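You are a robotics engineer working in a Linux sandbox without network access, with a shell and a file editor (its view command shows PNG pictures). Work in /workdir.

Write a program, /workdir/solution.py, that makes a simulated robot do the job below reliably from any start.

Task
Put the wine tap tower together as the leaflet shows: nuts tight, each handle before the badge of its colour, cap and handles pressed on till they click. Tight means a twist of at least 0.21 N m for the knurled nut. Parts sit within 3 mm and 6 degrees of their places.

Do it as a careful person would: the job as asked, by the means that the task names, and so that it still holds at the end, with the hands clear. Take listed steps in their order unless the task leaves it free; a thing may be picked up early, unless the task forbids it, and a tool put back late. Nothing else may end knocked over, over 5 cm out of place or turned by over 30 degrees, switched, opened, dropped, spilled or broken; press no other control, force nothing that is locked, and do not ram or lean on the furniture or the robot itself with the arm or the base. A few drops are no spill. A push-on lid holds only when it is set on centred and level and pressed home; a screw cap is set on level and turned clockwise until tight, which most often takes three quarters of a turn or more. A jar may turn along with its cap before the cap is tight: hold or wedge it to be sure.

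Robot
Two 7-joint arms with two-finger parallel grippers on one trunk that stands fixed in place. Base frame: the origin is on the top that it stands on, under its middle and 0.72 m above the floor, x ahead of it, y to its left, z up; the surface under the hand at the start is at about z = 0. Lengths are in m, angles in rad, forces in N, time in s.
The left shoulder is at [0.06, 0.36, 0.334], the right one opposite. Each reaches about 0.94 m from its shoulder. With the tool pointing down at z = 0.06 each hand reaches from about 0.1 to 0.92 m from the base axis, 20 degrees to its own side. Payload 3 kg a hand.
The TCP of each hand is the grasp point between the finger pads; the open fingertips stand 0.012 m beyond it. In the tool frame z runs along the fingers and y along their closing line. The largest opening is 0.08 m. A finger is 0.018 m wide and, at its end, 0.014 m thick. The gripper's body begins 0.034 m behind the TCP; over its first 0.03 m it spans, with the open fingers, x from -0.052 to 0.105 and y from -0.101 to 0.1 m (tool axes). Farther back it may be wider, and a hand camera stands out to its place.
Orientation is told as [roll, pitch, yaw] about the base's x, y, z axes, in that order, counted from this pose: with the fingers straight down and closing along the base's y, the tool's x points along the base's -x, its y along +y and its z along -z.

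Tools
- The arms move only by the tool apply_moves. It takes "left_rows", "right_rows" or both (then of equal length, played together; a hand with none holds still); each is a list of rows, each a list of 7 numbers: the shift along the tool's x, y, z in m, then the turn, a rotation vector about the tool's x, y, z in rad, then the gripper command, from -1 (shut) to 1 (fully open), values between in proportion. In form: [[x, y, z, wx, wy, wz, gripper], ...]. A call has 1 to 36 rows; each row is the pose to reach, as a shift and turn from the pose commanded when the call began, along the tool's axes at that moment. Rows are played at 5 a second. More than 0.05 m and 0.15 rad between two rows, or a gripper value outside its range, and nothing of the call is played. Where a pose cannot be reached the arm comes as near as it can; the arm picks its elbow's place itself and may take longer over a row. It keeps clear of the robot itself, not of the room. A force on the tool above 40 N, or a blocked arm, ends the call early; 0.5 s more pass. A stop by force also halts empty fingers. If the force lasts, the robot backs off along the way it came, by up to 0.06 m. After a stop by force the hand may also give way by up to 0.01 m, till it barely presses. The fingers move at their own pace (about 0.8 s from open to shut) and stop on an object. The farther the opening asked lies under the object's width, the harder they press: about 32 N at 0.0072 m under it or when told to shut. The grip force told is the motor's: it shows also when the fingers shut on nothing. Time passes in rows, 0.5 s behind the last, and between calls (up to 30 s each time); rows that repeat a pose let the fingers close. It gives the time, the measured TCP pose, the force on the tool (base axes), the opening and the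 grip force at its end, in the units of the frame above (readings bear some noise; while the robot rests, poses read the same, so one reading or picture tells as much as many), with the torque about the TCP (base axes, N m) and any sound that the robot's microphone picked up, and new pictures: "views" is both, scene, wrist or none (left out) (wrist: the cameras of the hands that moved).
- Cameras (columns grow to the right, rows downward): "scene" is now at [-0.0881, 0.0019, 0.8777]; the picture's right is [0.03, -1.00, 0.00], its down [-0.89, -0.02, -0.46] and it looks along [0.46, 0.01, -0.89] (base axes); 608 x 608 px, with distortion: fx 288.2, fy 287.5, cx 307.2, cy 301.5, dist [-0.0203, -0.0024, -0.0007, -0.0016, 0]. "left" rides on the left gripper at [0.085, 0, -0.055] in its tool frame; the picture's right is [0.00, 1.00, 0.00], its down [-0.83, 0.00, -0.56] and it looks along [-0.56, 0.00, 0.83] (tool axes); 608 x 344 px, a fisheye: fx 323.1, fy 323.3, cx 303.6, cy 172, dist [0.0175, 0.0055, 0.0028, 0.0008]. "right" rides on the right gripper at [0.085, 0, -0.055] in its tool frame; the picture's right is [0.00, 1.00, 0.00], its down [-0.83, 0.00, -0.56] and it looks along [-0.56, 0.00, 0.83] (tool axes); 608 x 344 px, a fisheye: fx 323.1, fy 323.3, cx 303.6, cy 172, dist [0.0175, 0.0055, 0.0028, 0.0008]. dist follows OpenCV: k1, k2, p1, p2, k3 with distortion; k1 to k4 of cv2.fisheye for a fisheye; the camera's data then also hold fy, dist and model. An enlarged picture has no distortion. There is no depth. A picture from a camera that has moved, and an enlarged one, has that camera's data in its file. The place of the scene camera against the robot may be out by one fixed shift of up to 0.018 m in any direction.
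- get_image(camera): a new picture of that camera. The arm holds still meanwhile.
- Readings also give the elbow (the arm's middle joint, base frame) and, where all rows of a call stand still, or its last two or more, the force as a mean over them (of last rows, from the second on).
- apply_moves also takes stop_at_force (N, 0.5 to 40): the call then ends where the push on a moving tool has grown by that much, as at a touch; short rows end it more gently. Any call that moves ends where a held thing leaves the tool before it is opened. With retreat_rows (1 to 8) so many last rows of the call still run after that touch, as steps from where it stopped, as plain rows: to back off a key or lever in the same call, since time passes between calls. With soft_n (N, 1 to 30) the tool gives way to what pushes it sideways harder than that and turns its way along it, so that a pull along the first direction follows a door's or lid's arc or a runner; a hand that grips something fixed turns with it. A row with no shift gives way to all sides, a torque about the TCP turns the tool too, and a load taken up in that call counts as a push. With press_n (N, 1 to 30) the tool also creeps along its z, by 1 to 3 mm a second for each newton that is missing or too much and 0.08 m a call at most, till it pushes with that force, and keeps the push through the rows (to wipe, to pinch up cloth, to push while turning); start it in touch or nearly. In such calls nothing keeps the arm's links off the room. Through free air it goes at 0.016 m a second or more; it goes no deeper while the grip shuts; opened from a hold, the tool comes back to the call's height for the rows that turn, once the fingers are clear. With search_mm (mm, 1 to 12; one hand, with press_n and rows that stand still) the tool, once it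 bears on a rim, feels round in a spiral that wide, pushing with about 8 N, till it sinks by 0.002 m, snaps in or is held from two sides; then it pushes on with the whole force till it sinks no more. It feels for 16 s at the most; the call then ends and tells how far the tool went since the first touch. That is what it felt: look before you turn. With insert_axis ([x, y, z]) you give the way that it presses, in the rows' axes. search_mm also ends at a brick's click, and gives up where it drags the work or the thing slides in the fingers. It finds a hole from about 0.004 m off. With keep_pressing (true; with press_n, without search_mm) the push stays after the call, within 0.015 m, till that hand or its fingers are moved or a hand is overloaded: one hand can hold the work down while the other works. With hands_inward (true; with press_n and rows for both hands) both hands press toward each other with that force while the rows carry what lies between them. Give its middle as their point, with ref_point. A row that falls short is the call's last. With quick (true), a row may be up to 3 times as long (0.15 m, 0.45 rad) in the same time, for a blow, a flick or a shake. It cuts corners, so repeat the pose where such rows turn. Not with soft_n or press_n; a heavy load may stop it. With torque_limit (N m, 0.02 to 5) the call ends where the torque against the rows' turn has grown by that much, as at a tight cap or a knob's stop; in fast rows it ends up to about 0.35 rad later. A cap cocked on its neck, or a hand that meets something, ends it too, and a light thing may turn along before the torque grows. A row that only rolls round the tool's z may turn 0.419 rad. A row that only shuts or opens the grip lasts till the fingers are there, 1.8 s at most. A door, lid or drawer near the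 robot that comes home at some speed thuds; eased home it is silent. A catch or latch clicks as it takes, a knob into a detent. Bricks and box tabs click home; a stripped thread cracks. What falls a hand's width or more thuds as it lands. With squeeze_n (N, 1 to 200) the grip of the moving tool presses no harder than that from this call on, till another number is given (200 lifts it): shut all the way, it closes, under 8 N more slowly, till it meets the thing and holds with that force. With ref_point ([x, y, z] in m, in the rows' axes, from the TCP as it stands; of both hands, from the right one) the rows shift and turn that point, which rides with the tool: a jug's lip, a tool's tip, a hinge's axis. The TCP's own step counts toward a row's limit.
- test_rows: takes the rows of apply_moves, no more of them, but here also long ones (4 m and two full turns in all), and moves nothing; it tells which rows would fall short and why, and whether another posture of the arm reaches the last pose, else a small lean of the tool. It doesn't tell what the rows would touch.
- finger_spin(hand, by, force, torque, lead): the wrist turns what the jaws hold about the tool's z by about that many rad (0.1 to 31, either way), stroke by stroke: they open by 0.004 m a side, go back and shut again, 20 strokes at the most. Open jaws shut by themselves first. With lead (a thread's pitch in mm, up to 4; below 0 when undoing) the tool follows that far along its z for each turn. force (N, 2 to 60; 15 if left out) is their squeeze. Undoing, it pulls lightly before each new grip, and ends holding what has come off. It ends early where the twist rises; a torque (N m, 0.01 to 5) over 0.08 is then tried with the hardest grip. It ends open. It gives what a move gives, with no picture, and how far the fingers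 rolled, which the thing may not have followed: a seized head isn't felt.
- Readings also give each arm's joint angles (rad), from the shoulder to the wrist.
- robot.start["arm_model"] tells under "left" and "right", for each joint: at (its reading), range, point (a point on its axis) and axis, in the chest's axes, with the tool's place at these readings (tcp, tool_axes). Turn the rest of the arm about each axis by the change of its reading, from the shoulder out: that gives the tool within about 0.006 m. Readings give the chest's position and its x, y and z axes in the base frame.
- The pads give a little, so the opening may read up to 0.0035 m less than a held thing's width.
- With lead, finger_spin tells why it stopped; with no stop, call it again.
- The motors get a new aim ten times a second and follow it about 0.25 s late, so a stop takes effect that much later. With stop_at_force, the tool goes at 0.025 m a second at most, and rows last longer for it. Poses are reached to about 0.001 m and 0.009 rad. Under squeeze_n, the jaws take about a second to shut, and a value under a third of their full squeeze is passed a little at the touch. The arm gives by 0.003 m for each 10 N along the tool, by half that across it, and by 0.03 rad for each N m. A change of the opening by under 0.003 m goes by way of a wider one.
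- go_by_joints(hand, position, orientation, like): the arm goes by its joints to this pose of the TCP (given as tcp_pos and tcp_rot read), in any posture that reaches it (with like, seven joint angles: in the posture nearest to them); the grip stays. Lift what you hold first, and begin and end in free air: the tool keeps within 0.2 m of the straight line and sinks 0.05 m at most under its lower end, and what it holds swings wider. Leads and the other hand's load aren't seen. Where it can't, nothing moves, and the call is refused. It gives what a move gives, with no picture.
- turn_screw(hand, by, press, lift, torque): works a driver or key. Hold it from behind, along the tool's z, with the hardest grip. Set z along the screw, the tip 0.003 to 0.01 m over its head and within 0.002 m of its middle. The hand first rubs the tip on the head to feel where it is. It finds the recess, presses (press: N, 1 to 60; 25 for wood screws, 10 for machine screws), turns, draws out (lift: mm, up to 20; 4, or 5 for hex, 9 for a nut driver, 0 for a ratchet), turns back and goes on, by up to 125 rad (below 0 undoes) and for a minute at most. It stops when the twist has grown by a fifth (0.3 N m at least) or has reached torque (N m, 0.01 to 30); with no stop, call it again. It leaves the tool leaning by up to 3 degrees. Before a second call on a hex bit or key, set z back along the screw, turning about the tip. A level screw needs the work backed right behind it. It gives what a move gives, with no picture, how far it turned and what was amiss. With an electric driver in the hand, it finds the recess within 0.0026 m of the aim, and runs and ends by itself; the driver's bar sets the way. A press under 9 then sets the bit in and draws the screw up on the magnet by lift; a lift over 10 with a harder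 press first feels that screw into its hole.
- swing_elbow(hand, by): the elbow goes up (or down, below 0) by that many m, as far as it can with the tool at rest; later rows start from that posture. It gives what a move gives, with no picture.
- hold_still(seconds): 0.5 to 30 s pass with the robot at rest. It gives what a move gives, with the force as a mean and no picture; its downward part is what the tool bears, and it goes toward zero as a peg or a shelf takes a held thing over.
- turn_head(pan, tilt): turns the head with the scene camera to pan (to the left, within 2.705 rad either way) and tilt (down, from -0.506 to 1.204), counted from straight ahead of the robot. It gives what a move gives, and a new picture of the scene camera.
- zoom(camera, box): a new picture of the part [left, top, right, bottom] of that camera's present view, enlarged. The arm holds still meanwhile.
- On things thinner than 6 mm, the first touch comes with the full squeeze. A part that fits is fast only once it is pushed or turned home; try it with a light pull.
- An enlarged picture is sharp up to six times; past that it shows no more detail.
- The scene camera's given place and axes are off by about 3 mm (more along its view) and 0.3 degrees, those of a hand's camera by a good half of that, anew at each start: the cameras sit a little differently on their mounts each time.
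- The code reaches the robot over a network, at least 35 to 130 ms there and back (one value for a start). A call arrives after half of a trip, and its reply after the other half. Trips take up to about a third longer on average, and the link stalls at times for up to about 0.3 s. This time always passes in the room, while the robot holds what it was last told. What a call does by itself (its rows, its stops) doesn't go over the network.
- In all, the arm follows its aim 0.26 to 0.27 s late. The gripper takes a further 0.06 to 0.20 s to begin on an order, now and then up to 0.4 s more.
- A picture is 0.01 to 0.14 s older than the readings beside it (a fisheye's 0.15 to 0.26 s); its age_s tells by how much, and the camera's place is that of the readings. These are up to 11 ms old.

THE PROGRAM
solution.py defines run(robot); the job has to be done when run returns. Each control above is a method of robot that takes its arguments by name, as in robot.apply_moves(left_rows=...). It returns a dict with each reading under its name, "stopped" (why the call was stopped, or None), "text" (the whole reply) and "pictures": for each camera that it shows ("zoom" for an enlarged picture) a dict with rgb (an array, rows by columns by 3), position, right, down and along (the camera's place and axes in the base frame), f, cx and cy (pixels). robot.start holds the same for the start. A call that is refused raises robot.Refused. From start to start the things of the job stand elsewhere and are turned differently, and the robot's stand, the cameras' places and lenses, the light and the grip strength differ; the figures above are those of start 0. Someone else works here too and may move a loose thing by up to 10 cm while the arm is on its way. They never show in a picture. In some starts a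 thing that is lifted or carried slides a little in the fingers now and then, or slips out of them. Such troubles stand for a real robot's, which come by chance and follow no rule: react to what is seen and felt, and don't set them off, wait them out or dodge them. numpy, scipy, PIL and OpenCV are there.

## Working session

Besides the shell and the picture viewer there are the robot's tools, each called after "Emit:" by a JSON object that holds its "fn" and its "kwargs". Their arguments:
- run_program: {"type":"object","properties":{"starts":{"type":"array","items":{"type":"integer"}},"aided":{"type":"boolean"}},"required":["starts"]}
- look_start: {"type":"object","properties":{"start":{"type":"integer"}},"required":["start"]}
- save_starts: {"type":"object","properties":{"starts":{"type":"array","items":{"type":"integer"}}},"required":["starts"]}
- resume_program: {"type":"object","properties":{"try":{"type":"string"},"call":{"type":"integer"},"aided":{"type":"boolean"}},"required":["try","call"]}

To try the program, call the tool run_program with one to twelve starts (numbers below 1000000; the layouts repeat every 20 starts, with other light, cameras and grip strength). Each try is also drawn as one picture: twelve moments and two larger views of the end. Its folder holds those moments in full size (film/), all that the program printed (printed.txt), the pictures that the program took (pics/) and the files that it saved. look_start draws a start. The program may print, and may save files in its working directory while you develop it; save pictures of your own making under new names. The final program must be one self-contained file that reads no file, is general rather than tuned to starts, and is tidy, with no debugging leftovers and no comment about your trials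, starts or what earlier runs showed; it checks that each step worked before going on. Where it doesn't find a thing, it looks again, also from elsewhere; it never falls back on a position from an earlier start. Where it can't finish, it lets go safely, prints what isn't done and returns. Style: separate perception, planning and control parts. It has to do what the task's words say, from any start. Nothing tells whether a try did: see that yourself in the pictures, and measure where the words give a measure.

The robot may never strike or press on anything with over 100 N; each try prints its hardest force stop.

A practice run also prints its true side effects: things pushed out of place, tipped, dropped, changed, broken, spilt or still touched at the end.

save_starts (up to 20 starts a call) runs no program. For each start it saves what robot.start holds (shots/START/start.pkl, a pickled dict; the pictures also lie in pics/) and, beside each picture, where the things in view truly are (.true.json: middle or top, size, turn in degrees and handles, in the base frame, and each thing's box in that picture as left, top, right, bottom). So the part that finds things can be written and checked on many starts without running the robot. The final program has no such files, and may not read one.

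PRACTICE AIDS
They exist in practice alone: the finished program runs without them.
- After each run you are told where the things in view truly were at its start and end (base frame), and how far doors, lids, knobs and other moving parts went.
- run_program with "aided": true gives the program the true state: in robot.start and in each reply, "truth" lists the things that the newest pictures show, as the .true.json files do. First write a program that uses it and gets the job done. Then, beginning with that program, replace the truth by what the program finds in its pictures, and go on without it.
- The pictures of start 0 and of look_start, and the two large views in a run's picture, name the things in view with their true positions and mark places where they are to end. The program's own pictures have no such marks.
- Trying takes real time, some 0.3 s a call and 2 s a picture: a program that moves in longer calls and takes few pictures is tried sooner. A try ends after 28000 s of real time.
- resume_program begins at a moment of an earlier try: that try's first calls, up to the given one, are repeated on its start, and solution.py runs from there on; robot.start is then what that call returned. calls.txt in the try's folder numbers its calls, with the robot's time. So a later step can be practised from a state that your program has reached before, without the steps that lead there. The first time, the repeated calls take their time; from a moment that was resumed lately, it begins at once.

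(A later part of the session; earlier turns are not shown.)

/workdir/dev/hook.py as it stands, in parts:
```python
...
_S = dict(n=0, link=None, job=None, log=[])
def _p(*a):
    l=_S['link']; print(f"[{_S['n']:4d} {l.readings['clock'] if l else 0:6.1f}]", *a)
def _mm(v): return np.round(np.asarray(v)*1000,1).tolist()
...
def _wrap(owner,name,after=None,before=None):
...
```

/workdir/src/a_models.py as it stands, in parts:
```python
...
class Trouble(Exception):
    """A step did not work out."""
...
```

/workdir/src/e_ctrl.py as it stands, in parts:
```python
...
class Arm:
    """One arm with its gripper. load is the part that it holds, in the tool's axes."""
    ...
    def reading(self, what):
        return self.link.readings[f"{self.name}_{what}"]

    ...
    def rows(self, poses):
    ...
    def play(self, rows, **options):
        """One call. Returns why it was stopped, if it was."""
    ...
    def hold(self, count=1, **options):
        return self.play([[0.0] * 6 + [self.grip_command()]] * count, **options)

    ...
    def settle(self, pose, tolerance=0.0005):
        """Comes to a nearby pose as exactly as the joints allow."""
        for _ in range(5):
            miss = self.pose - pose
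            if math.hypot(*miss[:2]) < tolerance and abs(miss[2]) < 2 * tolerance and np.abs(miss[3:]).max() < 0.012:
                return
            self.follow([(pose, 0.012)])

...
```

```bash
cd /workdir && cat src/d_plan.py src/e_ctrl.py
```

```text
# ======================================================================================
# Planning
# ======================================================================================

def tube(start, end, radius, spacing=0.006):
    length = np.linalg.norm(end - start)
    profile = np.array([(0, 0), (radius, 0), (radius, length), (0, length)])
    return start + skin(profile, spacing) @ frame_along(unit(end - start)).T


def block(origin, axes, low, high, spacing=0.006):
    lines = [np.linspace(a, b, math.ceil((b - a) / spacing) + 1) for a, b in zip(low, high)]
    return origin + grid(*lines) @ axes.T


class World:
    """What is known of the room: the points of all fixed things, the loose parts and the mounted ones."""

    GIVE = 0.003        # flat supports count as this much lower, since the fingertips must come close to them

    def __init__(self, shoulders):
        self.fixtures = [tube(shoulder * [1, 1, 0], shoulder + 0.07 * UP, 0.085, 0.015) for shoulder in shoulders]
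        self.loose, self.mounted = [], []

    def add_tower(self, tower):
        axes = tower.axes
        back, left = axes[:, 0], axes[:, 1]
        for tap in tower.taps:
            rim = tap.foot
            self.fixtures += [tube(rim - 0.015 * UP, rim, 0.011, 0.004), tube(rim - 0.05 * UP, rim - 0.012 * UP, 0.015),
                              tube(rim - 0.027 * UP, rim - 0.027 * UP + 0.07 * back, 0.016),
                              block(rim, axes, (-0.041, -0.008, -0.078), (-0.024, 0.008, -0.035)),
                              block(rim, axes, (-0.030, -0.008, -0.050), (-0.010, 0.008, -0.028)),
                              block(rim, axes, (0.052, -0.037, -0.012), (0.060, 0.037, 0.025))]
        top = tower.column.foot
        base, bar = top * [1, 1, 0], top - 0.054 * UP
        self.fixtures += [tube(base, top, 0.038, 0.008), tube(bar - 0.176 * left, bar + 0.176 * left, 0.034, 0.008),
                          tube(base, base + 0.005 * UP, 0.056, 0.008),
                          block(base, axes, (-0.222, -0.182, 0.018 - self.GIVE), (-0.060, 0.182, 0.018 - self.GIVE), 0.008)]

    def add_holders(self, tower):
        """The trays, which are where the parts stand in them. Behind the levers the leaflet leans back on its stand."""
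        standing = [part for part in self.loose if part.tilt < 0.1]
        levers = [part.foot * [1, 1, 0] for part in standing if part.kind is LEVER]
        handles = [part.foot * [1, 1, 0] for part in standing if part.kind.shape is HANDLE_SHAPE]
        plate = TRAY_HEIGHT - self.GIVE
        axes = row_axes(levers, tower.axes)
        for spot in levers:
            peg = spot - 0.080 * axes[:, 0]
            self.fixtures += [block(spot, axes, (-0.104, -0.026, plate), (0.024, 0.026, plate)),
                              block(spot, axes, (-0.015, -0.026, 0.016), (0.015, 0.026, 0.022), 0.005),
                              tube(peg + TRAY_HEIGHT * UP, peg + (0.016 - self.GIVE / 2) * UP, 0.0078, 0.003),
                              tube(peg + 0.016 * UP, peg + 0.024 * UP, 0.004, 0.003)]
        if levers:
            slope = turn(0.53 * axes[:, 1]) @ axes
            self.fixtures.append(block(np.mean(levers, axis=0) + 0.036 * axes[:, 0], slope, (0, -0.2, 0), (0, 0.3, 0.3), 0.012))
        axes = row_axes(handles, tower.axes)
        for spot in handles:
            self.fixtures += [block(spot, axes, (-0.104, -0.026, plate), (0.124, 0.026, plate)),
                              tube(spot + TRAY_HEIGHT * UP, spot + 0.022 * UP, 0.012, 0.004)]
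        self.fixtures += [tube(part.foot, part.foot + 0.009 * UP, 0.041) for part in standing if part.kind is CAP]

    def obstacles(self, without=None):
        bodies = [body for body in self.loose + self.mounted if body is not without]
        return cKDTree(np.concatenate(self.fixtures + [body.place(body.kind.shape.skin) for body in bodies]))


def row_axes(spots, usual):
    """Back, left and up of a row of holders."""
    if len(spots) < 2:
        return usual
    left = np.linalg.svd(np.array(spots) - np.mean(spots, axis=0))[2][0]
    left = left * np.sign(left @ usual[:, 1])
    return np.stack([np.cross(left, UP), left, UP], axis=1)


def to_hand(body, position, axes):
    return replace(body, foot=(body.foot - position) @ axes, axis=body.axis @ axes, sunk=0.0)


def from_hand(load, position, axes):
    return replace(load, foot=position + axes @ load.foot, axis=axes @ load.axis)


def upright_pose(load, foot, yaw):
    """The pose of the hand in which its load stands upright with its foot there."""
    pose = np.array([0, 0, 0, yaw, math.atan2(load.axis[0], -load.axis[2])])
    return shifted(pose, foot - tool_axes(pose) @ load.foot)


def between(start, end, step, angle=0.13):
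    """Poses from start (left out) to end, no farther apart than that."""
    count = max(1, math.ceil(np.linalg.norm(end[:3] - start[:3]) / step), math.ceil(np.linalg.norm(end[3:] - start[3:]) / angle))
    return list(np.linspace(start, end, count + 1)[1:])


class Reach:
    """What one arm can reach, and how near it comes to things."""

    UPPER_ARM, FOREARM, HAND, OFFSET = 0.327, 0.393, 0.207, 0.088
    CORNERS = grid([0, 1], [0, 1], [0, 1])[:, None]

    def __init__(self, model, chest):
        self.shoulder = np.array(model["point"][1]) + chest
        self.roll_range = model["range"][6]

    def wrist(self, pose):
        """The end of the hand's axis, and the wrist's joint, which stands off from it toward the shoulder."""
        along = tool_axes(pose)[:, 2]
        end = pose[:3] - self.HAND * along
        aside = self.shoulder - end
        return end, end + self.OFFSET * unit(aside - (aside @ along) * along)

    def ease(self, pose):
        """How far the pose is from the limits of the arm; below zero it is out of reach."""
        way = self.wrist(pose)[1] - self.shoulder
        stretch, roll = np.linalg.norm(way), pose[3] - math.atan2(way[1], way[0])
        return min(stretch - 0.205, 0.70 - stretch, 0.1 * (roll - self.roll_range[0] - 0.1), 0.1 * (self.roll_range[1] - 0.1 - roll))

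    def yaws(self):
        return np.round(np.mean(self.roll_range), 1) + span(3.6, 0.2)

    def clearance(self, pose, opening, obstacles, load=None):
        """The least distance of hand, wrist, forearm and load from the obstacles and the table; 0.04 at most."""
        axes = tool_axes(pose)
        low, high = hand_blocks(opening)
        end, wrist = self.wrist(pose)
        forearm = self.forearm(wrist)
        balls = np.array([end, end + 0.04 * axes[:, 2], wrist, wrist + 0.1 * forearm, wrist + 0.2 * forearm])
        gap = min(0.04, np.minimum(obstacles.query(balls, distance_upper_bound=0.11)[0], balls[:, 2]).min() - 0.065,
                  pose[2] + ((low + self.CORNERS * (high - low)) @ axes[2]).min() + World.GIVE)
        local = (obstacles.data - pose[:3]) @ axes
        local = local[(np.abs(local[:, 1]) < 0.146) & (np.abs(local[:, 0] - 0.02) < 0.13) & (np.abs(local[:, 2] + 0.035) < 0.155)]
        if not len(local):
            return gap
        if load is not None:
            heights = (local - load.middle) @ load.axis
            radii = np.linalg.norm(local - load.middle - heights[:, None] * load.axis, axis=1)
            gap = min(gap, np.hypot(np.maximum(np.abs(heights) - load.kind.shape.height / 2, 0),
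                                    np.maximum(radii - load.kind.shape.radius, 0)).min())
        local[:, 1] = np.abs(local[:, 1])
        outside = np.maximum(np.maximum(low[:, None] - local, local - high[:, None]), 0)
        return min(gap, math.sqrt(np.einsum("bnk,bnk->bn", outside, outside).min()))

    def forearm(self, wrist):
        """The direction from the wrist to a raised elbow."""
        distance = np.linalg.norm(self.shoulder - wrist)
        toward = (self.shoulder - wrist) / distance
        cosine = np.clip((distance ** 2 + self.FOREARM ** 2 - self.UPPER_ARM ** 2) / (2 * distance * self.FOREARM), -1, 1)
        return cosine * toward + math.sqrt(1 - cosine ** 2) * unit(UP - toward[2] * toward)

    def route(self, start, goal, opening, obstacles, load=None):
        """A way aside, up, across and down, as a list of (pose, length of a row on the way there); None if there is none."""
        known = {}

        def room(pose):
            key = tuple(np.round(pose, 4))
            if key not in known:
                known[key] = self.clearance(pose, opening, obstacles, load) if self.ease(pose) > least_ease else -1.0
            return known[key]

        def leg_room(a, b, margin):
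            least = room(a)
            for pose in between(a, b, 0.01, 0.1):
                near_ends = min(room(end) - 0.0015 + 0.15 * np.linalg.norm(pose[:3] - end[:3]) for end in (start, goal))
                if room(pose) < max(min(margin, near_ends), 1e-4 if room(start) > 0.001 else 0.0):
                    return None
                least = min(least, room(pose))
            return least

        def climb(end, height, margin):
            if end[2] >= height:
                return [end]
            for shift in ASIDE:
                way = [end, end + shift, shifted(end + shift, (height - end[2]) * UP)]
                if all(leg_room(a, b, margin) is not None for a, b in zip(way, way[1:])):
                    return way
            return None

        least_ease = min(0.0, self.ease(start) - 0.003)
        if room(goal) <= 0:
            return None
        for margin in (0.018, 0.010, 0.004):
            for height in np.arange(min(start[2], goal[2], 0.45), 0.48, 0.03):
                up = climb(start, height, margin)
                down = up and climb(goal, height, margin)
                if down and leg_room(up[-1], down[-1], margin) is not None:
                    way = up + down[::-1]
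                    return [(b, float(np.clip(1.6 * min(room(pose) for pose in [a, *between(a, b, 0.01, 0.1)]), 0.012, 0.044)))
                            for a, b in zip(way, way[1:]) if np.abs(b - a).max() > 1e-6] or [(goal, 0.012)]
        return None


ASIDE = [np.zeros(5)] + [np.array([*(distance * heading), 0, pitch]) for distance, pitch in ((0.035, 0), (0.07, 0), (0.07, 0.3))
                         for heading in headings(8, math.pi / 2)]


@dataclass
class Seat:
    """Where a part belongs: the place of its foot, and the middle of the rim or tip that it meets first."""
    kind: Kind
    foot: np.ndarray
    mouth: np.ndarray

    def way_in(self):
        """Places of the part's foot: waiting over the mouth, just past the mouth, and home."""
        return self.mouth + 0.010 * UP, self.mouth - (self.kind.bore + 0.003) * UP, self.foot


@dataclass
class Transfer:
    """How one hand takes a part and puts it in its seat."""
    hand: str
    part: Body
    grasp: np.ndarray
    above: np.ndarray
    cost: float
    seat_yaw: float = 0.0


def opening_for(kind):
    return kind.grip_width + (0.007 if kind is WASHER else 0.011)


def grasp_pose(part, yaw, pitch):
    """The pads go round the part's grip, but their tips stay above what it rests on."""
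    pose = np.array([*part.at(part.kind.grip_height), yaw, pitch])
    pose[:3] -= 0.002 * tool_axes(pose)[:, 2]
    tips = pose[2] - 0.012 * math.cos(pitch) - 0.009 * abs(math.sin(pitch))
    pose[2] += max(0.0, lowest(part) + 0.001 - tips)
    return pose


def grasps(part, hand, reach, obstacles):
    """The ways for this hand to take the part."""
    opening, top = opening_for(part.kind), part.place(part.kind.shape.skin)[:, 2].max()
    square = math.atan2(part.axis[1], part.axis[0])
    yaws = reach.yaws() if part.tilt < 0.1 or part.tilt > 3.0 else square + (math.pi * np.arange(-2, 3)[:, None] + span(0.3, 0.1)).ravel()
    for yaw, pitch in grid(yaws, np.arange(-4, 8) / 10):
        pose = grasp_pose(part, yaw, pitch)
        above = shifted(pose, max(0.036, top + 0.026 - pose[2]) * UP)
        load = to_hand(part, pose[:3], tool_axes(pose))
        lean, skew = math.atan2(load.axis[0], -load.axis[2]), abs(load.axis[1])
        ease = min(reach.ease(pose), reach.ease(above))
        if ease < 0 or skew > 0.16 or abs(lean) > 1.25:
            continue
        room = reach.clearance(pose, opening, obstacles)
        if room > 0.0008:
            room = min(room, *(reach.clearance(step, opening, obstacles) for step in between(pose, above, 0.012)))
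        if room > 0.0008:
            cost = (abs(lean - 0.15) + 0.3 * abs(pitch) + 0.15 * abs(yaw) + 4 * skew + 250 * max(0.0, 0.004 - room)
                    + 40 * max(0.0, 0.010 - room) + 30 * max(0.0, 0.015 - ease))
            yield Transfer(hand, part, pose, above, cost)


def seat_yaws(load, seat, reach, obstacles, near):
    """The yaws with which the hand can put its load in the seat and let go, the best first."""
    options = []
    for yaw in [near, *reach.yaws()]:
        poses = [upright_pose(load, foot, yaw) for foot in seat.way_in()]
        ease = min(reach.ease(pose) for pose in poses)
        if ease > 0:
            room = min(reach.clearance(pose, opening_for(seat.kind), obstacles) for pose in poses)
            if room > 0.0008:
                options.append((0.1 * abs(yaw - near) + 0.1 * abs(yaw) + 100 * max(0.0, 0.008 - room) + 30 * max(0.0, 0.015 - ease), yaw))
    return [yaw for _, yaw in sorted(options)]


def stroke_range(pose, opening, reach, obstacles):
    """The widest sweep of yaws, from high to low, through which the upright hand is free to turn there."""
    best, run = (0.0, 0.0), []
    for yaw in np.mean(reach.roll_range) + span(3.6, 0.1):
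        trial = np.array([*pose[:3], yaw, 0.0])
        free = reach.ease(trial) > 0.015 and reach.clearance(trial, opening, obstacles) > 0.004
        run = (run + [yaw])[-25:] if free else []
        if run and (round(run[-1] - run[0], 2), -abs(np.mean(run) - np.mean(reach.roll_range) / 2)) > (round(best[0] - best[1], 2), -abs(np.mean(best) - np.mean(reach.roll_range) / 2)):
            best = (run[-1], run[0])
    if best[0] - best[1] < 0.5:
        raise Trouble("there is no room to turn the nut")
    return best


def vantages(target, reach, obstacles, mount):
    """Poses, each well apart from those before, from which the hand's camera looks down on the target."""
    eyes = []
    for distance, height in ((0.05, 0.41), (0.12, 0.41), (0.2, 0.38)):
        for heading in headings(8, math.pi / 2)[[2, 6, 0, 4, 1, 7, 3, 5]]:
            eye = target * [1, 1, 0] + distance * heading + height * UP
            pose = np.array([0, 0, 0, 0, 0.47 + math.atan2(eye[0] - target[0], height)])
            pose[:3] = eye - tool_axes(pose) @ mount
            sight = np.linspace(eye, target + 0.25 * (eye - target), 30)
            if (all(np.linalg.norm(eye - other) > 0.06 for other in eyes) and reach.ease(pose) > 0.005
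                    and reach.clearance(pose, 0.08, obstacles) > 0.02 and obstacles.query(sight)[0].min() > 0.012):
                eyes.append(eye)
                yield pose


# ======================================================================================
# Control
# ======================================================================================

class Link:
    """Calls the robot, and keeps its latest readings and what it has heard."""

    def __init__(self, robot):
        self.robot, self.readings, self.sounds = robot, dict(robot.start), []

    def call(self, name, **arguments):
        try:
            reply = getattr(self.robot, name)(**arguments)
        except self.robot.Refused as refusal:
            raise Trouble(f"{name} was refused: {refusal}") from refusal
        self.readings.update(reply)
        self.sounds += [line for line in reply.get("text", "").splitlines() if line.startswith("heard")]
        return reply


class Arm:
    """One arm with its gripper. load is the part that it holds, in the tool's axes."""

    SHUT = 0.0

    def __init__(self, link, name):
        self.link, self.name = link, name
        start = link.robot.start
        self.reach = Reach(start["arm_model"][name], np.array(start["chest position"]))
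        self.rest = np.array([0.40, math.copysign(0.48, self.reach.shoulder[1]), 0.68, 0.0, 0.0])
        self.opening, self.load, self.last_yaw = self.width, None, 0.0

    def reading(self, what):
        return self.link.readings[f"{self.name}_{what}"]

    @property
    def position(self):
        return np.array(self.reading("tcp_pos"))

    @property
    def axes(self):
        return Rotation.from_euler("xyz", self.reading("tcp_rot")).as_matrix() @ np.diag([-1.0, 1.0, -1.0])

    @property
    def pose(self):
        axes = self.axes
        yaw = self.last_yaw + math.remainder(math.atan2(-axes[0, 1], axes[1, 1]) - self.last_yaw, 2 * math.pi)
        return np.array([*self.position, yaw, math.atan2(axes[2, 0], -axes[2, 2])])

    @property
    def width(self):
        return self.reading("width")

    @property
    def carried(self):
        return from_hand(self.load, self.position, self.axes)

    def rows(self, poses):
        position, axes, last, rows = self.position, self.axes, np.zeros(3), []
        for pose in poses:
            vector = Rotation.from_matrix(axes.T @ tool_axes(pose)).as_rotvec()
            same_turns = vector + 2 * math.pi * np.arange(-2, 3)[:, None] * unit(vector + 1e-12)
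            last = same_turns[np.linalg.norm(same_turns - last, axis=1).argmin()]
            rows.append([*map(float, (pose[:3] - position) @ axes), *map(float, last), self.grip_command()])
        return rows

    def grip_command(self):
        return float(np.clip(self.opening / 0.04 - 1, -1, 1))

    def play(self, rows, **options):
        """One call. Returns why it was stopped, if it was."""
        reply = self.link.call("apply_moves", **{f"{self.name}_rows": rows}, views="none", **options)
        self.last_yaw = self.pose[3]
        if self.load is not None and self.width < self.load.kind.grip_width / 2:
            name, self.load = self.load.kind.name, None
            raise Trouble(f"the {name} slipped out of the fingers")
        return reply["stopped"]

    def hold(self, count=1, **options):
        return self.play([[0.0] * 6 + [self.grip_command()]] * count, **options)

    def set_fingers(self, opening, **options):
        if opening != self.opening or options:
            self.opening = opening
            self.hold(**options)

    def follow(self, route):
        """Goes through free air along a route, halting at its corners."""
        poses, last = [], self.pose
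        for goal, step in route:
            poses += between(last, goal, step) + [goal] * (2 if step > 0.03 else 1)
            last = goal
        while poses:
            turned = np.cumsum(np.linalg.norm(np.diff([self.pose, *poses], axis=0)[:, 3:], axis=1))
            count = min(36, int(np.searchsorted(turned, 2.8)))
            chunk, poses = poses[:count], poses[count:]
            stopped = self.play(self.rows(chunk))
            miss = self.pose - chunk[-1]
            if stopped or np.linalg.norm(miss[:3]) > 0.006 or np.linalg.norm(miss[3:]) > 0.04:
                raise Trouble(f"the {self.name} arm did not get through: {stopped or 'out of reach'}")

    def settle(self, pose, tolerance=0.0005):
        """Comes to a nearby pose as exactly as the joints allow."""
        for _ in range(5):
            miss = self.pose - pose
            if math.hypot(*miss[:2]) < tolerance and abs(miss[2]) < 2 * tolerance and np.abs(miss[3:]).max() < 0.012:
                return
            self.follow([(pose, 0.012)])

    def feel(self, goals, step=0.003, force=3.0):
        """Creeps through the poses until the tool meets something. Returns whether it did."""
        poses = [pose for a, b in zip([self.pose, *goals], goals) for pose in between(a, b, step)]
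        return any(self.play(self.rows(poses[first:first + 36]), stop_at_force=force) for first in range(0, len(poses), 36))

    def press(self, force, **options):
        self.hold(4, press_n=force, insert_axis=[float(part) for part in -UP @ self.axes], **options)

    def can_follow(self, goals):
        poses = [pose for a, b in zip([self.pose, *goals], goals) for pose in between(a, b, 1.0, 0.8)]
        reply = self.link.robot.test_rows(**{f"{self.name}_rows": self.rows(poses[:36])})
        return "would fall short" not in reply["text"]

    def roll(self, angle, step, torque):
        """Turns the upright tool clockwise, following a thread. Returns how far, and whether the twist rose by the torque."""
        start = self.pose[3]
        angles = np.linspace(0, angle, math.ceil(angle / step) + 1)[1:]
        rows = [[0.0, 0.0, THREAD_LEAD * turned / (2 * math.pi), 0.0, 0.0, turned, self.grip_command()] for turned in map(float, angles)]
        stopped = self.play(rows, torque_limit=torque)
        return start - self.pose[3], "torque" in (stopped or "")
```

```bash
cd /workdir && cat src/f_job.py; cat dev/hook.py; cat dev/build.sh
```

```text
# ======================================================================================
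# The job
# ======================================================================================

class Job:
    ATTEMPTS = 6
    TIGHT = 0.32        # N m, half as much again as is asked

    def __init__(self, robot):
        self.link = Link(robot)
        self.arms = {name: Arm(self.link, name) for name in ("left", "right")}
        self.cameras = Cameras(self.link, self.arms)
        self.world = World([arm.reach.shoulder for arm in self.arms.values()])
        self.tower, self.active = None, None
        self.levers = {}        # by the number of the tap
        self.hints = []         # places where something was lost

    # ---------------------------------------------------------------- getting about

    def go(self, arm, pose):
        opening = max(arm.opening, arm.width)
        route = arm.reach.route(arm.pose, pose, opening, self.world.obstacles(), arm.load)
        if route is None:
            raise Trouble(f"there is no free way for the {arm.name} hand")
        arm.follow(route)

    def rest(self, arm):
        if np.abs(arm.pose - arm.rest).max() > 0.02:
            self.go(arm, arm.rest)

    def use(self, hand):
        """That hand's arm, with the other one out of its way."""
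        for arm in self.arms.values():
            if arm.name != hand:
                self.rest(arm)
        self.active = self.arms[hand]
        return self.active

    def nearest_hand(self, place):
        return min(self.arms, key=lambda hand: level_gap(self.arms[hand].reach.shoulder, place))

    def look(self, arm, target, radius):
        arm.hold(2)
        return self.cameras.view(arm.name, target, radius)

    # ---------------------------------------------------------------- getting to know the room

    def find_tower(self):
        for pan in (0.0, 0.5, -0.5):
            self.cameras.turn_head(pan, 1.1)
            for ahead, aside in ((0.4, 0.0), (0.4, 0.2), (0.4, -0.2), (0.6, 0.0)):
                tower = find_tower(self.cameras.view("scene", turn(pan * UP) @ [ahead, aside, TAP_HEIGHT], 0.27))
                if tower:
                    return tower
        raise Trouble("the tower is not to be seen")

    def calibrate_on(self, tap):
        """Looks at a tap from several sides with the nearer hand. Corrects that hand's camera, and returns the tap."""
        arm = self.use(self.nearest_hand(tap.foot))
        side = math.copysign(1, arm.reach.shoulder[1])
        arm.follow([(np.array([*(tap.foot + 0.22 * UP), 0.0, 0.45]), 0.044), (np.array([*(tap.foot + 0.14 * UP), 0.0, 0.45]), 0.03)])
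        views = [self.look(arm, tap.foot, 0.045)]
        rims = sweep(views[0], tap, 0.6)
        if not rims:
            raise Trouble(f"the {arm.name} hand's camera does not find the tap")
        tap = rims[0]
        for yaw, pitch, height in ((0.0, 0.6, 0.075), (0.0, 0.1, 0.06), (0.8, 0.0, 0.075), (-1.2, 0.25, 0.08), (-2.5, 0.0, 0.075)):
            arm.follow([(np.array([*(tap.foot + height * UP), yaw * side, pitch]), 0.03)])
            views.append(self.look(arm, tap.foot, 0.02))
        self.cameras.errors[arm.name], tap = calibrate(views, tap, [0.002] * 3 + [0.003] * 3, [0.02, 0.02, 0.0004])
        arm.follow([(np.array([*(tap.foot + 0.2 * UP), 0.0, 0.3]), 0.044), (arm.rest, 0.044)])
        return tap

    def measure_rim(self, rim):
        arm = self.use(self.nearest_hand(rim.foot))
        for height, yaw in ((0.09, 0.0), (0.13, 0.5)):
            self.go(arm, np.array([*(rim.foot + height * UP), yaw, 0.4]))
            view = self.look(arm, rim.foot, rim.kind.shape.radius + 0.015)
            start = best_shift(rim, [view], grid(span(0.008, 0.0005), span(0.008, 0.0005), [0]), 0.0005)
            fit = refine(start, [view], [0.002, 0.002, FIXED, FIXED, FIXED, FIXED])
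            if fit.score > 0.6:
                return fit
        raise Trouble(f"a {rim.kind.name} is not where the others say")

    def measure_tower(self):
        for arm in self.arms.values():
            arm.follow([(shifted(arm.pose, max(0.0, 0.45 - arm.pose[2]) * UP), 0.044), (arm.rest, 0.044)])
        rough = self.find_tower()
        first, last = self.calibrate_on(rough.taps[0]), self.calibrate_on(rough.taps[-1])
        taps = [replace(first, foot=foot) for foot in np.linspace(first.foot, last.foot, 4)]
        tower = replace(rough, taps=taps)
        middle = (first.foot + last.foot) / 2 + tower.axes @ [COLUMN_SETBACK, 0, COLUMN_HEIGHT - TAP_HEIGHT]
        tower.column = replace(rough.column, foot=middle)
        self.world.add_tower(tower)
        tower.taps[1:3] = [self.measure_rim(tap) for tap in taps[1:3]]
        tower.column = self.measure_rim(tower.column)
        self.tower = tower

    def overview(self, kinds, fallen):
        """Where the head's camera sees what may be parts of these kinds, the likeliest first."""
        for arm in self.arms.values():
            self.rest(arm)
        spots = grid([-0.1], [0.34, -0.34, 0.0], [0]) if not fallen else grid([-0.2, 0.05], [0.17, -0.17, 0.5, -0.5], [0])
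        found = []
        for spot in self.tower.column.foot * [1, 1, 0] + spots @ self.tower.axes.T:
            found += candidates(self.cameras.view("scene", spot, 0.2), kinds, fallen, 0.55)
        return apart(found)

    def survey(self, spot, fallen=()):
        """Looks at the parts round a spot from two places. fallen: the kinds that may also lie on their sides."""
        arm = self.use(self.nearest_hand(spot))
        arm.set_fingers(0.08 if arm.position[2] > 0.33 else arm.opening)
        spot, views = spot * [1, 1, 0] + 0.02 * UP, []
        for pose in vantages(spot, arm.reach, self.world.obstacles(), self.cameras.lenses[arm.name][1]):
            route = arm.reach.route(arm.pose, pose, arm.width, self.world.obstacles())
            if route and arm.can_follow([goal for goal, _ in route]):
                arm.follow(route)
                views.append(self.look(arm, spot, 0.17))
            if len(views) == 2:
                break
        else:
            return

        def covered(part):
            return all(view.shows(view.pixel(part.middle), 1.3 * part.kind.shape.radius * view.scale(part.middle)) for view in views)

        found = find_parts(views, [kind for kind in KINDS if kind not in fallen], False) + find_parts(views, fallen, True)
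        self.world.loose = apart([part for part in found if covered(part)] + [part for part in self.world.loose if not covered(part)])

    def take_stock(self):
        sightings = [body.middle for body in self.overview(KINDS, False) if body.score > 0.72]
        while sightings:
            group = [place for place in sightings if level_gap(place, sightings[0]) < 0.25]
            spot = (np.min(group, axis=0) + np.max(group, axis=0)) / 2
            self.survey(spot)
            sightings = [place for place in sightings[1:] if level_gap(place, spot) > 0.125]
        self.world.add_holders(self.tower)

    def loose(self, kind):
        return [part for part in self.world.loose if part.kind is kind]

    def search(self, kind):
        """Looks for a part of this kind: where one was lost, and then all over the table."""
        def spots():
            while self.hints:
                yield self.hints.pop()
            yield from (body.middle for body in self.overview([kind], True)[:5])
            yield from self.tower.column.foot + grid([-0.15, -0.3], [0.1, -0.1, 0.32, -0.32], [0]) @ self.tower.axes.T

        for spot in spots():
            self.survey(spot, [kind])
            if self.loose(kind):
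                return
        raise Trouble(f"no {kind.name} is to be found")

    # ---------------------------------------------------------------- moving one part

    def choose(self, seat):
        """The best way to bring some part of the right kind to the seat."""
        options = []
        for part in self.loose(seat.kind):
            obstacles = self.world.obstacles(without=part)
            for hand, arm in self.arms.items():
                extra = 0.3 * (arm is not self.active) + 0.3 * level_gap(part.middle, arm.reach.shoulder) + level_gap(part.middle, seat.foot)
                options += [replace(option, cost=option.cost + extra) for option in grasps(part, hand, arm.reach, obstacles)]
        for option in sorted(options, key=lambda option: option.cost)[:40]:
            arm, obstacles = self.arms[option.hand], self.world.obstacles(without=option.part)
            load = to_hand(option.part, option.grasp[:3], tool_axes(option.grasp))
            for yaw in seat_yaws(load, seat, arm.reach, obstacles, option.grasp[3])[:2]:
                waiting, _, home = (upright_pose(load, foot, yaw) for foot in seat.way_in())
                there = arm.reach.route(arm.pose, option.above, opening_for(seat.kind), self.world.obstacles())
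                onward = there and arm.reach.route(option.above, waiting, seat.kind.grip_width, obstacles, load)
                if onward and self.use(arm.name).can_follow([*(goal for goal, _ in there), option.grasp, option.above,
                                                             *(goal for goal, _ in onward), home]):
                    return replace(option, seat_yaw=yaw)
        raise Trouble(f"no hand can bring a {seat.kind.name} to its place")

    def pick(self, plan):
        arm, part, kind = self.use(plan.hand), plan.part, plan.part.kind
        arm.set_fingers(opening_for(kind))
        self.go(arm, plan.above)
        seen = find_again(part, self.look(arm, part.middle, 0.012 + math.hypot(kind.shape.radius, 0.4 * kind.shape.height)))
        self.world.loose.remove(part)
        if seen is None or np.linalg.norm(seen.middle - part.middle) > 0.003 or seen.axis @ part.axis < 0.985:
            self.hints.append(part.middle)
            raise Trouble(f"the {kind.name} is no longer where it was")
        self.hints.append(seen.middle)
        grasp = grasp_pose(seen, *plan.grasp[3:])
        above = shifted(grasp, plan.above[:3] - plan.grasp[:3])
        arm.settle(above)
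        if arm.feel([grasp], step=0.005):
            if arm.position[2] > grasp[2] + 0.0025:
                arm.follow([(above, 0.012)])
                raise Trouble(f"the fingers met something on their way round the {kind.name}")
            grasp[2] = arm.position[2] + 0.001
        arm.settle(grasp)
        load = to_hand(seen, arm.position, arm.axes)
        arm.set_fingers(Arm.SHUT, squeeze_n=200)
        if abs(arm.width - kind.grip_width) > 0.003:
            arm.set_fingers(opening_for(kind))
            arm.follow([(above, 0.012)])
            raise Trouble(f"the fingers did not close on the {kind.name}")
        centring = load.at(kind.grip_height) * [0, -1, 0]
        arm.load = replace(load, foot=load.at(kind.grip_height) + centring - kind.grip_height * unit(load.axis * [1, 0, 1]),
                           axis=unit(load.axis * [1, 0, 1]))
        if arm.feel([above], step=0.005, force=15):
            raise Trouble(f"the {kind.name} is stuck")
        self.hints.pop()
        return arm

    def check_load(self, arm):
        """Sees how the part sits in the fingers now. Returns how far that moves its foot."""
        carried, shape = arm.carried, arm.load.kind.shape
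        view = self.look(arm, carried.middle, 0.008 + math.hypot(shape.radius, 0.45 * shape.height))
        seen = find_in_hand(arm.carried, view, arm.position, arm.axes)
        if seen.score < 0.45:
            raise Trouble(f"the {seen.kind.name} sits badly in the fingers")
        before, arm.load = arm.load, to_hand(seen, arm.position, arm.axes)
        return np.linalg.norm(arm.load.foot - before.foot)

    def insert(self, arm, seat, yaw):
        """Lowers the load into the seat. Returns whether it got home."""
        waiting, entered, home = seat.way_in()
        self.go(arm, upright_pose(arm.load, waiting + 0.008 * UP, yaw))
        for _ in range(3):
            slid = self.check_load(arm)
            arm.settle(upright_pose(arm.load, waiting, yaw))
            if slid < 0.002:
                break
        self.link.sounds.clear()
        beyond = upright_pose(arm.load, home - 0.005 * UP, yaw)
        arm.feel([upright_pose(arm.load, entered, yaw), beyond], step=0.0025)
        for reach in (3, 5):
            if arm.carried.foot[2] - home[2] < (0.005 if seat.kind.clicks else 0.002):
                return not seat.kind.clicks or self.click_home(arm)
            before = arm.position[2]
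            arm.press(4, search_mm=reach)
            if before - arm.position[2] > 0.0015 and arm.carried.foot[2] - home[2] > 0.002:
                arm.feel([beyond], step=0.0025)
        return arm.carried.foot[2] - home[2] < 0.002 and (not seat.kind.clicks or self.click_home(arm))

    def clicked(self):
        return any("snap" in sound or "click" in sound for sound in self.link.sounds)

    def click_home(self, arm):
        for force in (12, 20, 28):
            arm.press(force)
            if self.clicked():
                return True
        return False

    def let_go(self, arm, rise=0.05):
        kind, arm.load = arm.load.kind, None
        arm.set_fingers(opening_for(kind))
        arm.follow([(shifted(arm.pose, rise * UP), 0.012)])

    def inspect(self, arm, body):
        """The part on the tower as the hand's camera sees it, or None if it is not where body says."""
        shape = body.kind.shape
        view = self.look(arm, body.at((body.sunk + shape.height) / 2), 0.012 + math.hypot(shape.radius, 0.4 * shape.height))
        seen = find_mounted(body, view)
        return seen if seen.score > 0.5 and np.linalg.norm(seen.foot - body.foot) < 0.0025 else None

    def mount(self, seat, sunk=0.0):
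        """Brings a part to its seat, trying again after mishaps. Returns it as it then sits."""
        body = Body(seat.kind, seat.foot, sunk=sunk)
        for _ in range(self.ATTEMPTS):
            try:
                while self.hints and self.loose(seat.kind):
                    self.survey(self.hints.pop(), [seat.kind])
                if not self.loose(seat.kind):
                    self.search(seat.kind)
                plan = self.choose(seat)
                arm = self.pick(plan)
                if not any(self.try_insert(arm, seat, plan.seat_yaw) for _ in range(3)):
                    raise Trouble(f"the {seat.kind.name} does not go home")
                self.let_go(arm)
                seen = self.inspect(arm, body)
                if seen is None:
                    raise Trouble(f"the {seat.kind.name} is not in its place")
                self.world.mounted.append(seen)
                return seen
            except Trouble as trouble:
                print(f"  {trouble}")
                self.recover()
        raise Trouble(f"the {seat.kind.name} could not be put on")

    def try_insert(self, arm, seat, yaw):
        if self.insert(arm, seat, yaw):
            return True
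        arm.feel([shifted(arm.pose, (seat.way_in()[0][2] + 0.008 - arm.carried.foot[2]) * UP)], step=0.005, force=15)
        return False

    def recover(self):
        raise SystemExit

    # ---------------------------------------------------------------- screwing

    def tighten(self, nut):
        """Screws a nut down in strokes with a light grip, then draws it tight with the full one."""
        arm = self.active
        others, opening = self.world.obstacles(without=nut), opening_for(NUT)
        down = nut.moved(-THREAD_LENGTH * UP)
        first, last = stroke_range(down.tip, opening + 0.002, arm.reach, others)

        def grip(height, force):
            arm.set_fingers(opening)
            pose = np.array([*nut.foot[:2], height, first, 0.0])
            arm.follow([(pose, 0.012)])
            arm.settle(pose, 0.0007)
            arm.set_fingers(Arm.SHUT, squeeze_n=force)
            if abs(arm.width - NUT.grip_width) > 0.003:
                raise Trouble("the nut is not between the fingers")

        self.go(arm, np.array([*(nut.tip + 0.04 * UP), first, 0.0]))
        turned, proofs = 0.0, 0
        while turned < 40 and proofs < 2:
            height = max(nut.tip[2] - THREAD_LEAD * turned / (2 * math.pi), down.tip[2])
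            if not proofs:
                grip(height, 10)
                angle, stiff = arm.roll(first - last, 0.2, 0.11)
                turned += angle
                if not stiff and turned < 23:
                    continue
            grip(height, 200)
            angle, stiff = arm.roll(0.6, 0.02, self.TIGHT + float(np.clip(arm.reading("wrist_torque")[2], 0, 0.08)))
            turned += angle
            proofs = proofs + 1 if stiff else 0
        arm.set_fingers(opening)
        arm.follow([(shifted(arm.pose, 0.05 * UP), 0.012)])
        seen = self.inspect(arm, down)
        if proofs < 2 or seen is None:
            raise Trouble("the nut does not screw down tight")
        self.world.mounted[self.world.mounted.index(nut)] = seen

    # ---------------------------------------------------------------- the leaflet's steps

    def on_tap(self, kind, number):
        rim = self.tower.taps[number].foot
        return Seat(kind, rim + kind.seat * UP, rim if kind is LEVER else self.levers[number].tip)

    def fit_cap(self):
        rim = self.tower.column.foot
        self.mount(Seat(CAP, rim + CAP.seat * UP, rim), sunk=-CAP.seat)

    def fit_lever(self, number):
        self.levers[number] = self.mount(self.on_tap(LEVER, number), sunk=-LEVER.seat - 0.001)

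    def fit_washer(self, number):
        self.mount(self.on_tap(WASHER, number))

    def fit_nut(self, number):
        seat = self.on_tap(NUT, number)
        nut = self.mount(seat)
        nut.foot, nut.axis = seat.foot, UP
        self.tighten(nut)

    def fit_handle(self, number):
        self.mount(self.on_tap(HANDLES[self.tower.colours[number]], number))

    def steps(self):
        """Each step with its name and the number of its tap."""
        yield "the cap", None, self.fit_cap
        parts = (("lever", self.fit_lever), ("washer", self.fit_washer), ("nut", self.fit_nut))
        for fits, numbers in ((parts, (0,)), (parts, (1, 2, 3)), ((("handle", self.fit_handle),), (0, 1, 2, 3))):
            for name, fit in fits:
                for number in numbers:
                    yield f"the {name} of tap {number + 1}", number, lambda fit=fit, number=number: fit(number)

    def run(self):
        self.measure_tower()
        self.take_stock()
        for name, number, fit in self.steps():
            fit()
            print(f"done: {name}")
        for arm in self.arms.values():
            self.rest(arm)


def run(robot):
    Job(robot).run()


# ---- dev hook
import time as _time, pickle as _pickle, traceback as _tb
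np.set_printoptions(precision=4, suppress=True, linewidth=200)
_S = dict(n=0, link=None, job=None, log=[])
def _p(*a):
    l=_S['link']; print(f"[{_S['n']:4d} {l.readings['clock'] if l else 0:6.1f}]", *a)
def _mm(v): return np.round(np.asarray(v)*1000,1).tolist()
def _truth(body):
    tr=_S['link'].readings.get('truth') or []
    c=[t for t in tr if body.kind.name.split()[-1] in t['name']]
    if not c: return ''
    t=min(c,key=lambda t:np.linalg.norm(np.array(t['centre'])-body.middle))
    return f" | err {_mm(body.middle-t['centre'])} ttilt {t.get('tilt')}"
def _b(body): return 'None' if body is None else f"{body.kind.name} mid {_mm(body.middle)} tilt {math.degrees(body.tilt):.1f} sc {body.score:.2f}"+_truth(body)
def _draw(v,bodies,tag):
    im=v.rgb.copy()
    for b,col in zip(bodies,[(0,255,255)]*99 if tag in('survey',) else [(255,0,0),(0,255,255)]):
        if b is None: continue
        pts,n=v.outline(b)
        for u in v.pixel(pts): cv2.circle(im,tuple(int(round(x*8)) for x in u),8,col,-1,cv2.LINE_AA,3)
    cv2.imwrite(f"d{_S['n']:04d}_{tag}.jpg",im[...,::-1])
def _wrap(owner,name,after=None,before=None):
    f=getattr(owner,name) if not isinstance(owner,dict) else owner[name]
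    def g(*a,**k):
        if before: before(*a,**k)
        t=_time.process_time(); r=f(*a,**k)
        if after: after(r,_time.process_time()-t,*a,**k)
        return r
    if isinstance(owner,dict): owner[name]=g
    else: setattr(owner,name,g)
def _call_after(r,dt,link,name,**k):
    _S['n']+=1;_S['link']=link
    for l in r.get('text','').splitlines():
        if l.startswith('heard') or 'out of reach' in l or (l.startswith('stopped') and 'by as much' not in l and 'torque grew' not in l): _p('   >',l[:170])
_wrap(Link,'call',_call_after)
_tr=Arm.can_follow
def _cf(arm,goals):
    poses=[pose for a,b in zip([arm.pose,*goals],goals) for pose in between(a,b,1.0,0.8)]
    rb=arm.link.robot;f=rb.test_rows;out={}
    class R:
        def __getattr__(s,n): return getattr(rb,n)
        def test_rows(s,**k): out['r']=f(**k); return out['r']
    arm.link.robot=R()
    try: ok=_tr(arm,goals)
    finally: arm.link.robot=rb
    _S['n']+=1
    if not ok: _p('   test:',out['r']['text'][:200].replace('\n',' '),len(poses),np.round(goals[-1],3))
    return ok
Arm.can_follow=_cf
def _save(tag,*a):
    def flat(x):
        if isinstance(x,Body): return ('B',x.kind.name,x.foot,x.axis,x.sunk,x.score)
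        if isinstance(x,View):
            arm=_S['job'].active
            return ('V',cv2.imencode('.png',x.rgb)[1],x.focus,x.centre,x.eye,x.axes,arm.position,arm.axes,arm.width)
        if isinstance(x,list): return [flat(y) for y in x]
        return x
    _pickle.dump([flat(x) for x in a]+[_S['link'].readings.get('truth')],open(f"k{_S['n']:04d}_{tag}.pkl",'wb'))
G=globals()
_wrap(G,'calibrate',lambda r,dt,*a:_p('calib',_mm(r[0]),_mm(r[1].foot)))
_wrap(G,'find_again',lambda r,dt,b,v:(_p('  again',_b(r),'moved',r and _mm(r.middle-b.middle)),_draw(v,[b,r],'again'),_save('again',b,v,r)))
_wrap(G,'find_mounted',lambda r,dt,b,v:(_p('  mounted',_b(r),'dfoot',_mm(r.foot-b.foot),'dtip',_mm(r.tip-b.tip)),_draw(v,[b,r],'mounted'),_save('mounted',b,v,r)))
_wrap(G,'find_in_hand',lambda r,dt,b,v,p,ax:(_p('  inhand',_b(r),'dfoot',_mm(r.foot-b.foot),'dmid',_mm(r.middle-b.middle),'nominal',_truth(b),f'{dt:.1f}s'),_draw(v,[b,r],'inhand'),_save('inhand',b,v,r)))
def _fp(r,dt,views,kinds,fallen):
    if kinds: _draw(views[0],r,'survey'); _save('survey'+'F'*fallen,list(views),list(r))
_wrap(G,'find_parts',_fp)
def _sv(r,dt,job,spot,fallen=()):
    _p('survey',_mm(spot),f'{dt:.1f}s')
    for b in job.world.loose:
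        if level_gap(b.middle,spot)<0.2: _p('     ',_b(b))
_wrap(Job,'survey',_sv)
_wrap(Job,'choose',lambda r,dt,job,seat:_p('choose',r.hand,r.part.kind.name,np.round(r.grasp,3),f'cost {r.cost:.2f} yaw {r.seat_yaw:.2f} {dt:.1f}s',np.round(job.arms[r.hand].reading('joint angles'),1)))
_wrap(Job,'measure_tower',lambda r,dt,job:_p('tower',[_mm(t.foot) for t in job.tower.taps],_mm(job.tower.column.foot),job.tower.colours))
def _feel(r,dt,arm,goals,**k):
    if r or arm.load is not None and k.get('force',3)<5: _p('  feel',r,'tcp',_mm(arm.position),'foot',arm.load and _mm(arm.carried.foot),'F',arm.reading('contact_force'),'w',arm.width)
_wrap(Arm,'feel',_feel)
_wrap(Arm,'press',lambda r,dt,arm,f,**k:_p('  press',f,k,'foot',arm.load and _mm(arm.carried.foot),'F',arm.reading('contact_force')))
def _roll(r,dt,arm,a,s,t):
    _S['turned']=_S.get('turned',0)+r[0]
    if r[1] or s<0.1: _p(f"  roll {r[0]:.2f} {r[1]} lim {t:.2f} total {_S['turned']:.1f}",[(t['centre'][2],t['yaw']) for t in arm.link.readings.get('truth') or [] if 'nut' in t['name'] and level_gap(t['centre'],arm.position)<0.02])
_wrap(Arm,'roll',_roll)
_wrap(G,'stroke_range',lambda r,dt,*a:(_S.update(turned=0),_p('  strokes',np.round(r,2))))
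_wrap(Job,'__init__',lambda r,dt,job,robot:_S.update(job=job,link=job.link))
_run=run
def run(robot):
    try: _run(robot)
    except SystemExit: pass
    except Exception: _tb.print_exc(); print(_tb.format_exc()[-1500:])
    _p('END cpu',round(_time.process_time()))
    print('\n'*3+('.'*100+'\n')*0)
#!/bin/bash
cd /workdir; cat src/[a-f]_*.py > solution.py; [ "$1" = final ] || cat dev/hook.py >> solution.py; python3 -m py_compile solution.py && wc -l solution.py
```

```bash
cd /workdir && ls runs/021_start0 && cat runs/021_start0/calls.txt | cut -c1-400 && tail -30 runs/021_start0/printed.txt
```

```text
calls.txt
film
film.png
pics
printed.txt
solution.py
1 3.4 s apply_moves
2 7.2 s apply_moves
3 8.3 s turn_head
4 8.4 s zoom
5 17.5 s apply_moves
    raise Trouble(f"the {self.name} arm did not get through: {stopped or 'out of reach'}")
<run_path>.Trouble: the left arm did not get through: out of reach
Traceback (most recent call last):
  File "solution.py", line 1559, in run
    try: _run(robot)
         ~~~~^^^^^^^
  File "solution.py", line 1471, in run
    Job(robot).run()
    ~~~~~~~~~~~~~~^^
  File "solution.py", line 1461, in run
    self.measure_tower()
    ~~~~~~~~~~~~~~~~~~^^
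  File "solution.py", line 1499, in g
    t=_time.process_time(); r=f(*a,**k)
                              ~^^^^^^^^
  File "solution.py", line 1179, in measure_tower
    first, last = self.calibrate_on(rough.taps[0]), self.calibrate_on(rough.taps[-1])
                  ~~~~~~~~~~~~~~~~~^^^^^^^^^^^^^^^
  File "solution.py", line 1151, in calibrate_on
    arm.follow([(np.array([*(tap.foot + 0.22 * UP), 0.0, 0.45]), 0.044), (np.array([*(tap.foot + 0.14 * UP), 0.0, 0.45]), 0.03)])
    ~~~~~~~~~~^^^^^^^^^^^^^^^^^^^^^^^^^^^^^^^^^^^^^^^^^^^^^^^^^^^^^^^^^^^^^^^^^^^^^^^^^^^^^^^^^^^^^^^^^^^^^^^^^^^^^^^^^^^^^^^^^^^
  File "solution.py", line 1059, in follow
    raise Trouble(f"the {self.name} arm did not get through: {stopped or 'out of reach'}")
<run_path>.Trouble: the left arm did not get through: out of reach

[   5   17.5] END cpu 6
```

```bash
cd /workdir && python3 - <<'E'
s=open('dev/hook.py').read()
s=s.replace("    except Exception: _tb.print_exc(); print(_tb.format_exc()[-1500:])","    except Exception: print(''.join(l for l in _tb.format_exc().splitlines(True) if '~~' not in l and '^^' not in l and 'in g' not in l and '_time.process' not in l)[-1200:])")
s=s.replace("_run=run\n","""_rows=Arm.rows
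def _rows2(arm,poses): _S['goal']=poses[-1]; _S['np']=len(poses); return _rows(arm,poses)
Arm.rows=_rows2
def _play_before(arm,rows,**k): _S['t0']=arm.link.readings['clock']
def _play_after(r,dt,arm,rows,**k):
    g=_S.pop('goal',None)
    if g is not None and not r:
        m=arm.pose-g; T=arm.link.readings['clock']-_S['t0']
        if np.linalg.norm(m[:3])>0.0025 or np.linalg.norm(m[3:])>0.02 or (not k and T>2+0.3*len(rows)): _p('   miss',arm.name,_mm(m[:3]),np.round(m[3:],3),'goal',np.round(g,3),f'rows {len(rows)} T {T:.1f}',np.round(arm.reading('joint angles'),2))
_wrap(Arm,'play',_play_after,_play_before)
_cf0=Arm.can_follow
def _cf1(arm,goals):
    r=_cf0(arm,goals); _S.pop('goal',None); return r
Arm.can_follow=_cf1
_run=run
""")
open('dev/hook.py','w').write(s)
E
bash dev/build.sh
```

```text
1577 solution.py
```

Emit:
{"fn": "run_program", "kwargs": {"starts": [0], "aided": true}}

```text
start 0: the program ran to its end; ended at 4 s after 1 calls; force stops 0; side effects: none; picture: runs/022_start0/film.png
truly, at the start (base frame, m): brass lever middle [0.344, 0.448, 0.038], turned -90.0 degrees; nylon washer middle [0.281, 0.437, 0.012], turned -94.0 degrees; brass lever middle [0.344, 0.396, 0.038], turned -90.0 degrees; nylon washer middle [0.284, 0.399, 0.012], turned -91.0 degrees; brass lever middle [0.344, 0.344, 0.038], turned -90.0 degrees; nylon washer middle [0.302, 0.331, 0.012], turned -107.0 degrees; brass lever middle [0.344, 0.292, 0.038], turned -90.0 degrees; nylon washer middle [0.264, 0.292, 0.02], turned -90.0 degrees; knurled nut middle [0.266, -0.184, 0.019], turned -88.0 degrees; green handle middle [0.324, -0.296, 0.048], turned -90.0 degrees; knurled nut middle [0.272, -0.242, 0.019], turned -94.0 degrees; yellow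 handle middle [0.324, -0.192, 0.048], turned -90.0 degrees; knurled nut middle [0.26, -0.293, 0.019], turned -84.0 degrees; pink handle middle [0.324, -0.348, 0.048], turned -90.0 degrees; knurled nut middle [0.272, -0.347, 0.019], turned -85.0 degrees; red handle middle [0.324, -0.244, 0.048], turned -90.0 degrees
truly, at the end (base frame, m): brass lever middle [0.344, 0.448, 0.038], turned -90.0 degrees; nylon washer middle [0.281, 0.437, 0.012], turned -94.0 degrees; brass lever middle [0.344, 0.396, 0.038], turned -90.0 degrees; nylon washer middle [0.284, 0.399, 0.012], turned -91.0 degrees; brass lever middle [0.344, 0.344, 0.038], turned -90.0 degrees; nylon washer middle [0.302, 0.331, 0.012], turned -107.0 degrees; brass lever middle [0.344, 0.292, 0.038], turned -90.0 degrees; nylon washer middle [0.264, 0.292, 0.02], turned -90.0 degrees; knurled nut middle [0.266, -0.184, 0.019], turned -88.0 degrees; green handle middle [0.324, -0.296, 0.048], turned -90.0 degrees; knurled nut middle [0.272, -0.242, 0.019], turned -94.0 degrees; yellow handle middle [0.324, -0.192, 0.048], turned -90.0 degrees; knurled nut middle [0.26, -0.293, 0.019], turned -84.0 degrees; pink handle middle [0.324, -0.348, 0.048], turned -90.0 degrees; knurled nut middle [0.272, -0.347, 0.019], turned -85.0 degrees; red handle middle [0.324, -0.244, 0.048], turned -90.0 degrees
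[   1    3.6]    miss left [-4.2, -2.4, -4.4] [0. 0.] goal [0.4  0.48 0.68 0.   0.  ] rows 14 T 3.6 [-0.03 -0.43 -0.19  1.58 -0.09  1.98 -0.24]
Traceback (most recent call last):
  File "solution.py", line 1573, in run
    try: _run(robot)
  File "solution.py", line 1471, in run
    Job(robot).run()
  File "solution.py", line 1461, in run
    self.measure_tower()
  File "solution.py", line 1177, in measure_tower
    arm.follow([(shifted(arm.pose, max(0.0, 0.45 - arm.pose[2]) * UP), 0.044), (arm.rest, 0.044)])
  File "solution.py", line 1059, in follow
    raise Trouble(f"the {self.name} arm did not get through: {stopped or 'out of reach'}")
<run_path>.Trouble: the left arm did not get through: out of reach

[   1    3.6] END cpu 1
```

```bash
cd /workdir && python3 - <<'E'
s=open('src/e_ctrl.py').read()
old=s[s.index("            stopped = self.play(self.rows(chunk))\n"):s.index("    def settle(")]
new='''            stopped = self.play(self.rows(chunk))
            if not stopped and np.linalg.norm(self.position - chunk[-1][:3]) > 0.0025:
                self.hold(2)
            miss = self.pose - chunk[-1]
            if stopped or np.linalg.norm(miss[:3]) > 0.01 or np.linalg.norm(miss[3:]) > 0.05:
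                raise Trouble(f"the {self.name} arm did not get through: {stopped or 'out of reach'}")

'''
s=s.replace(old,new)
open('src/e_ctrl.py','w').write(s)
s=open('dev/hook.py').read()
s=s.replace("    g=_S.pop('goal',None)\n","    g=_S.pop('goal',None)\n    if g is None and _S.get('missed') is not None: _p('     then',_mm((arm.pose-_S['missed'])[:3]))\n    _S['missed']=None\n")
s=s.replace("_p('   miss',","_S['missed']=g; _p('   miss',")
open('dev/hook.py','w').write(s)
E
bash dev/build.sh
```

```text
1581 solution.py
```

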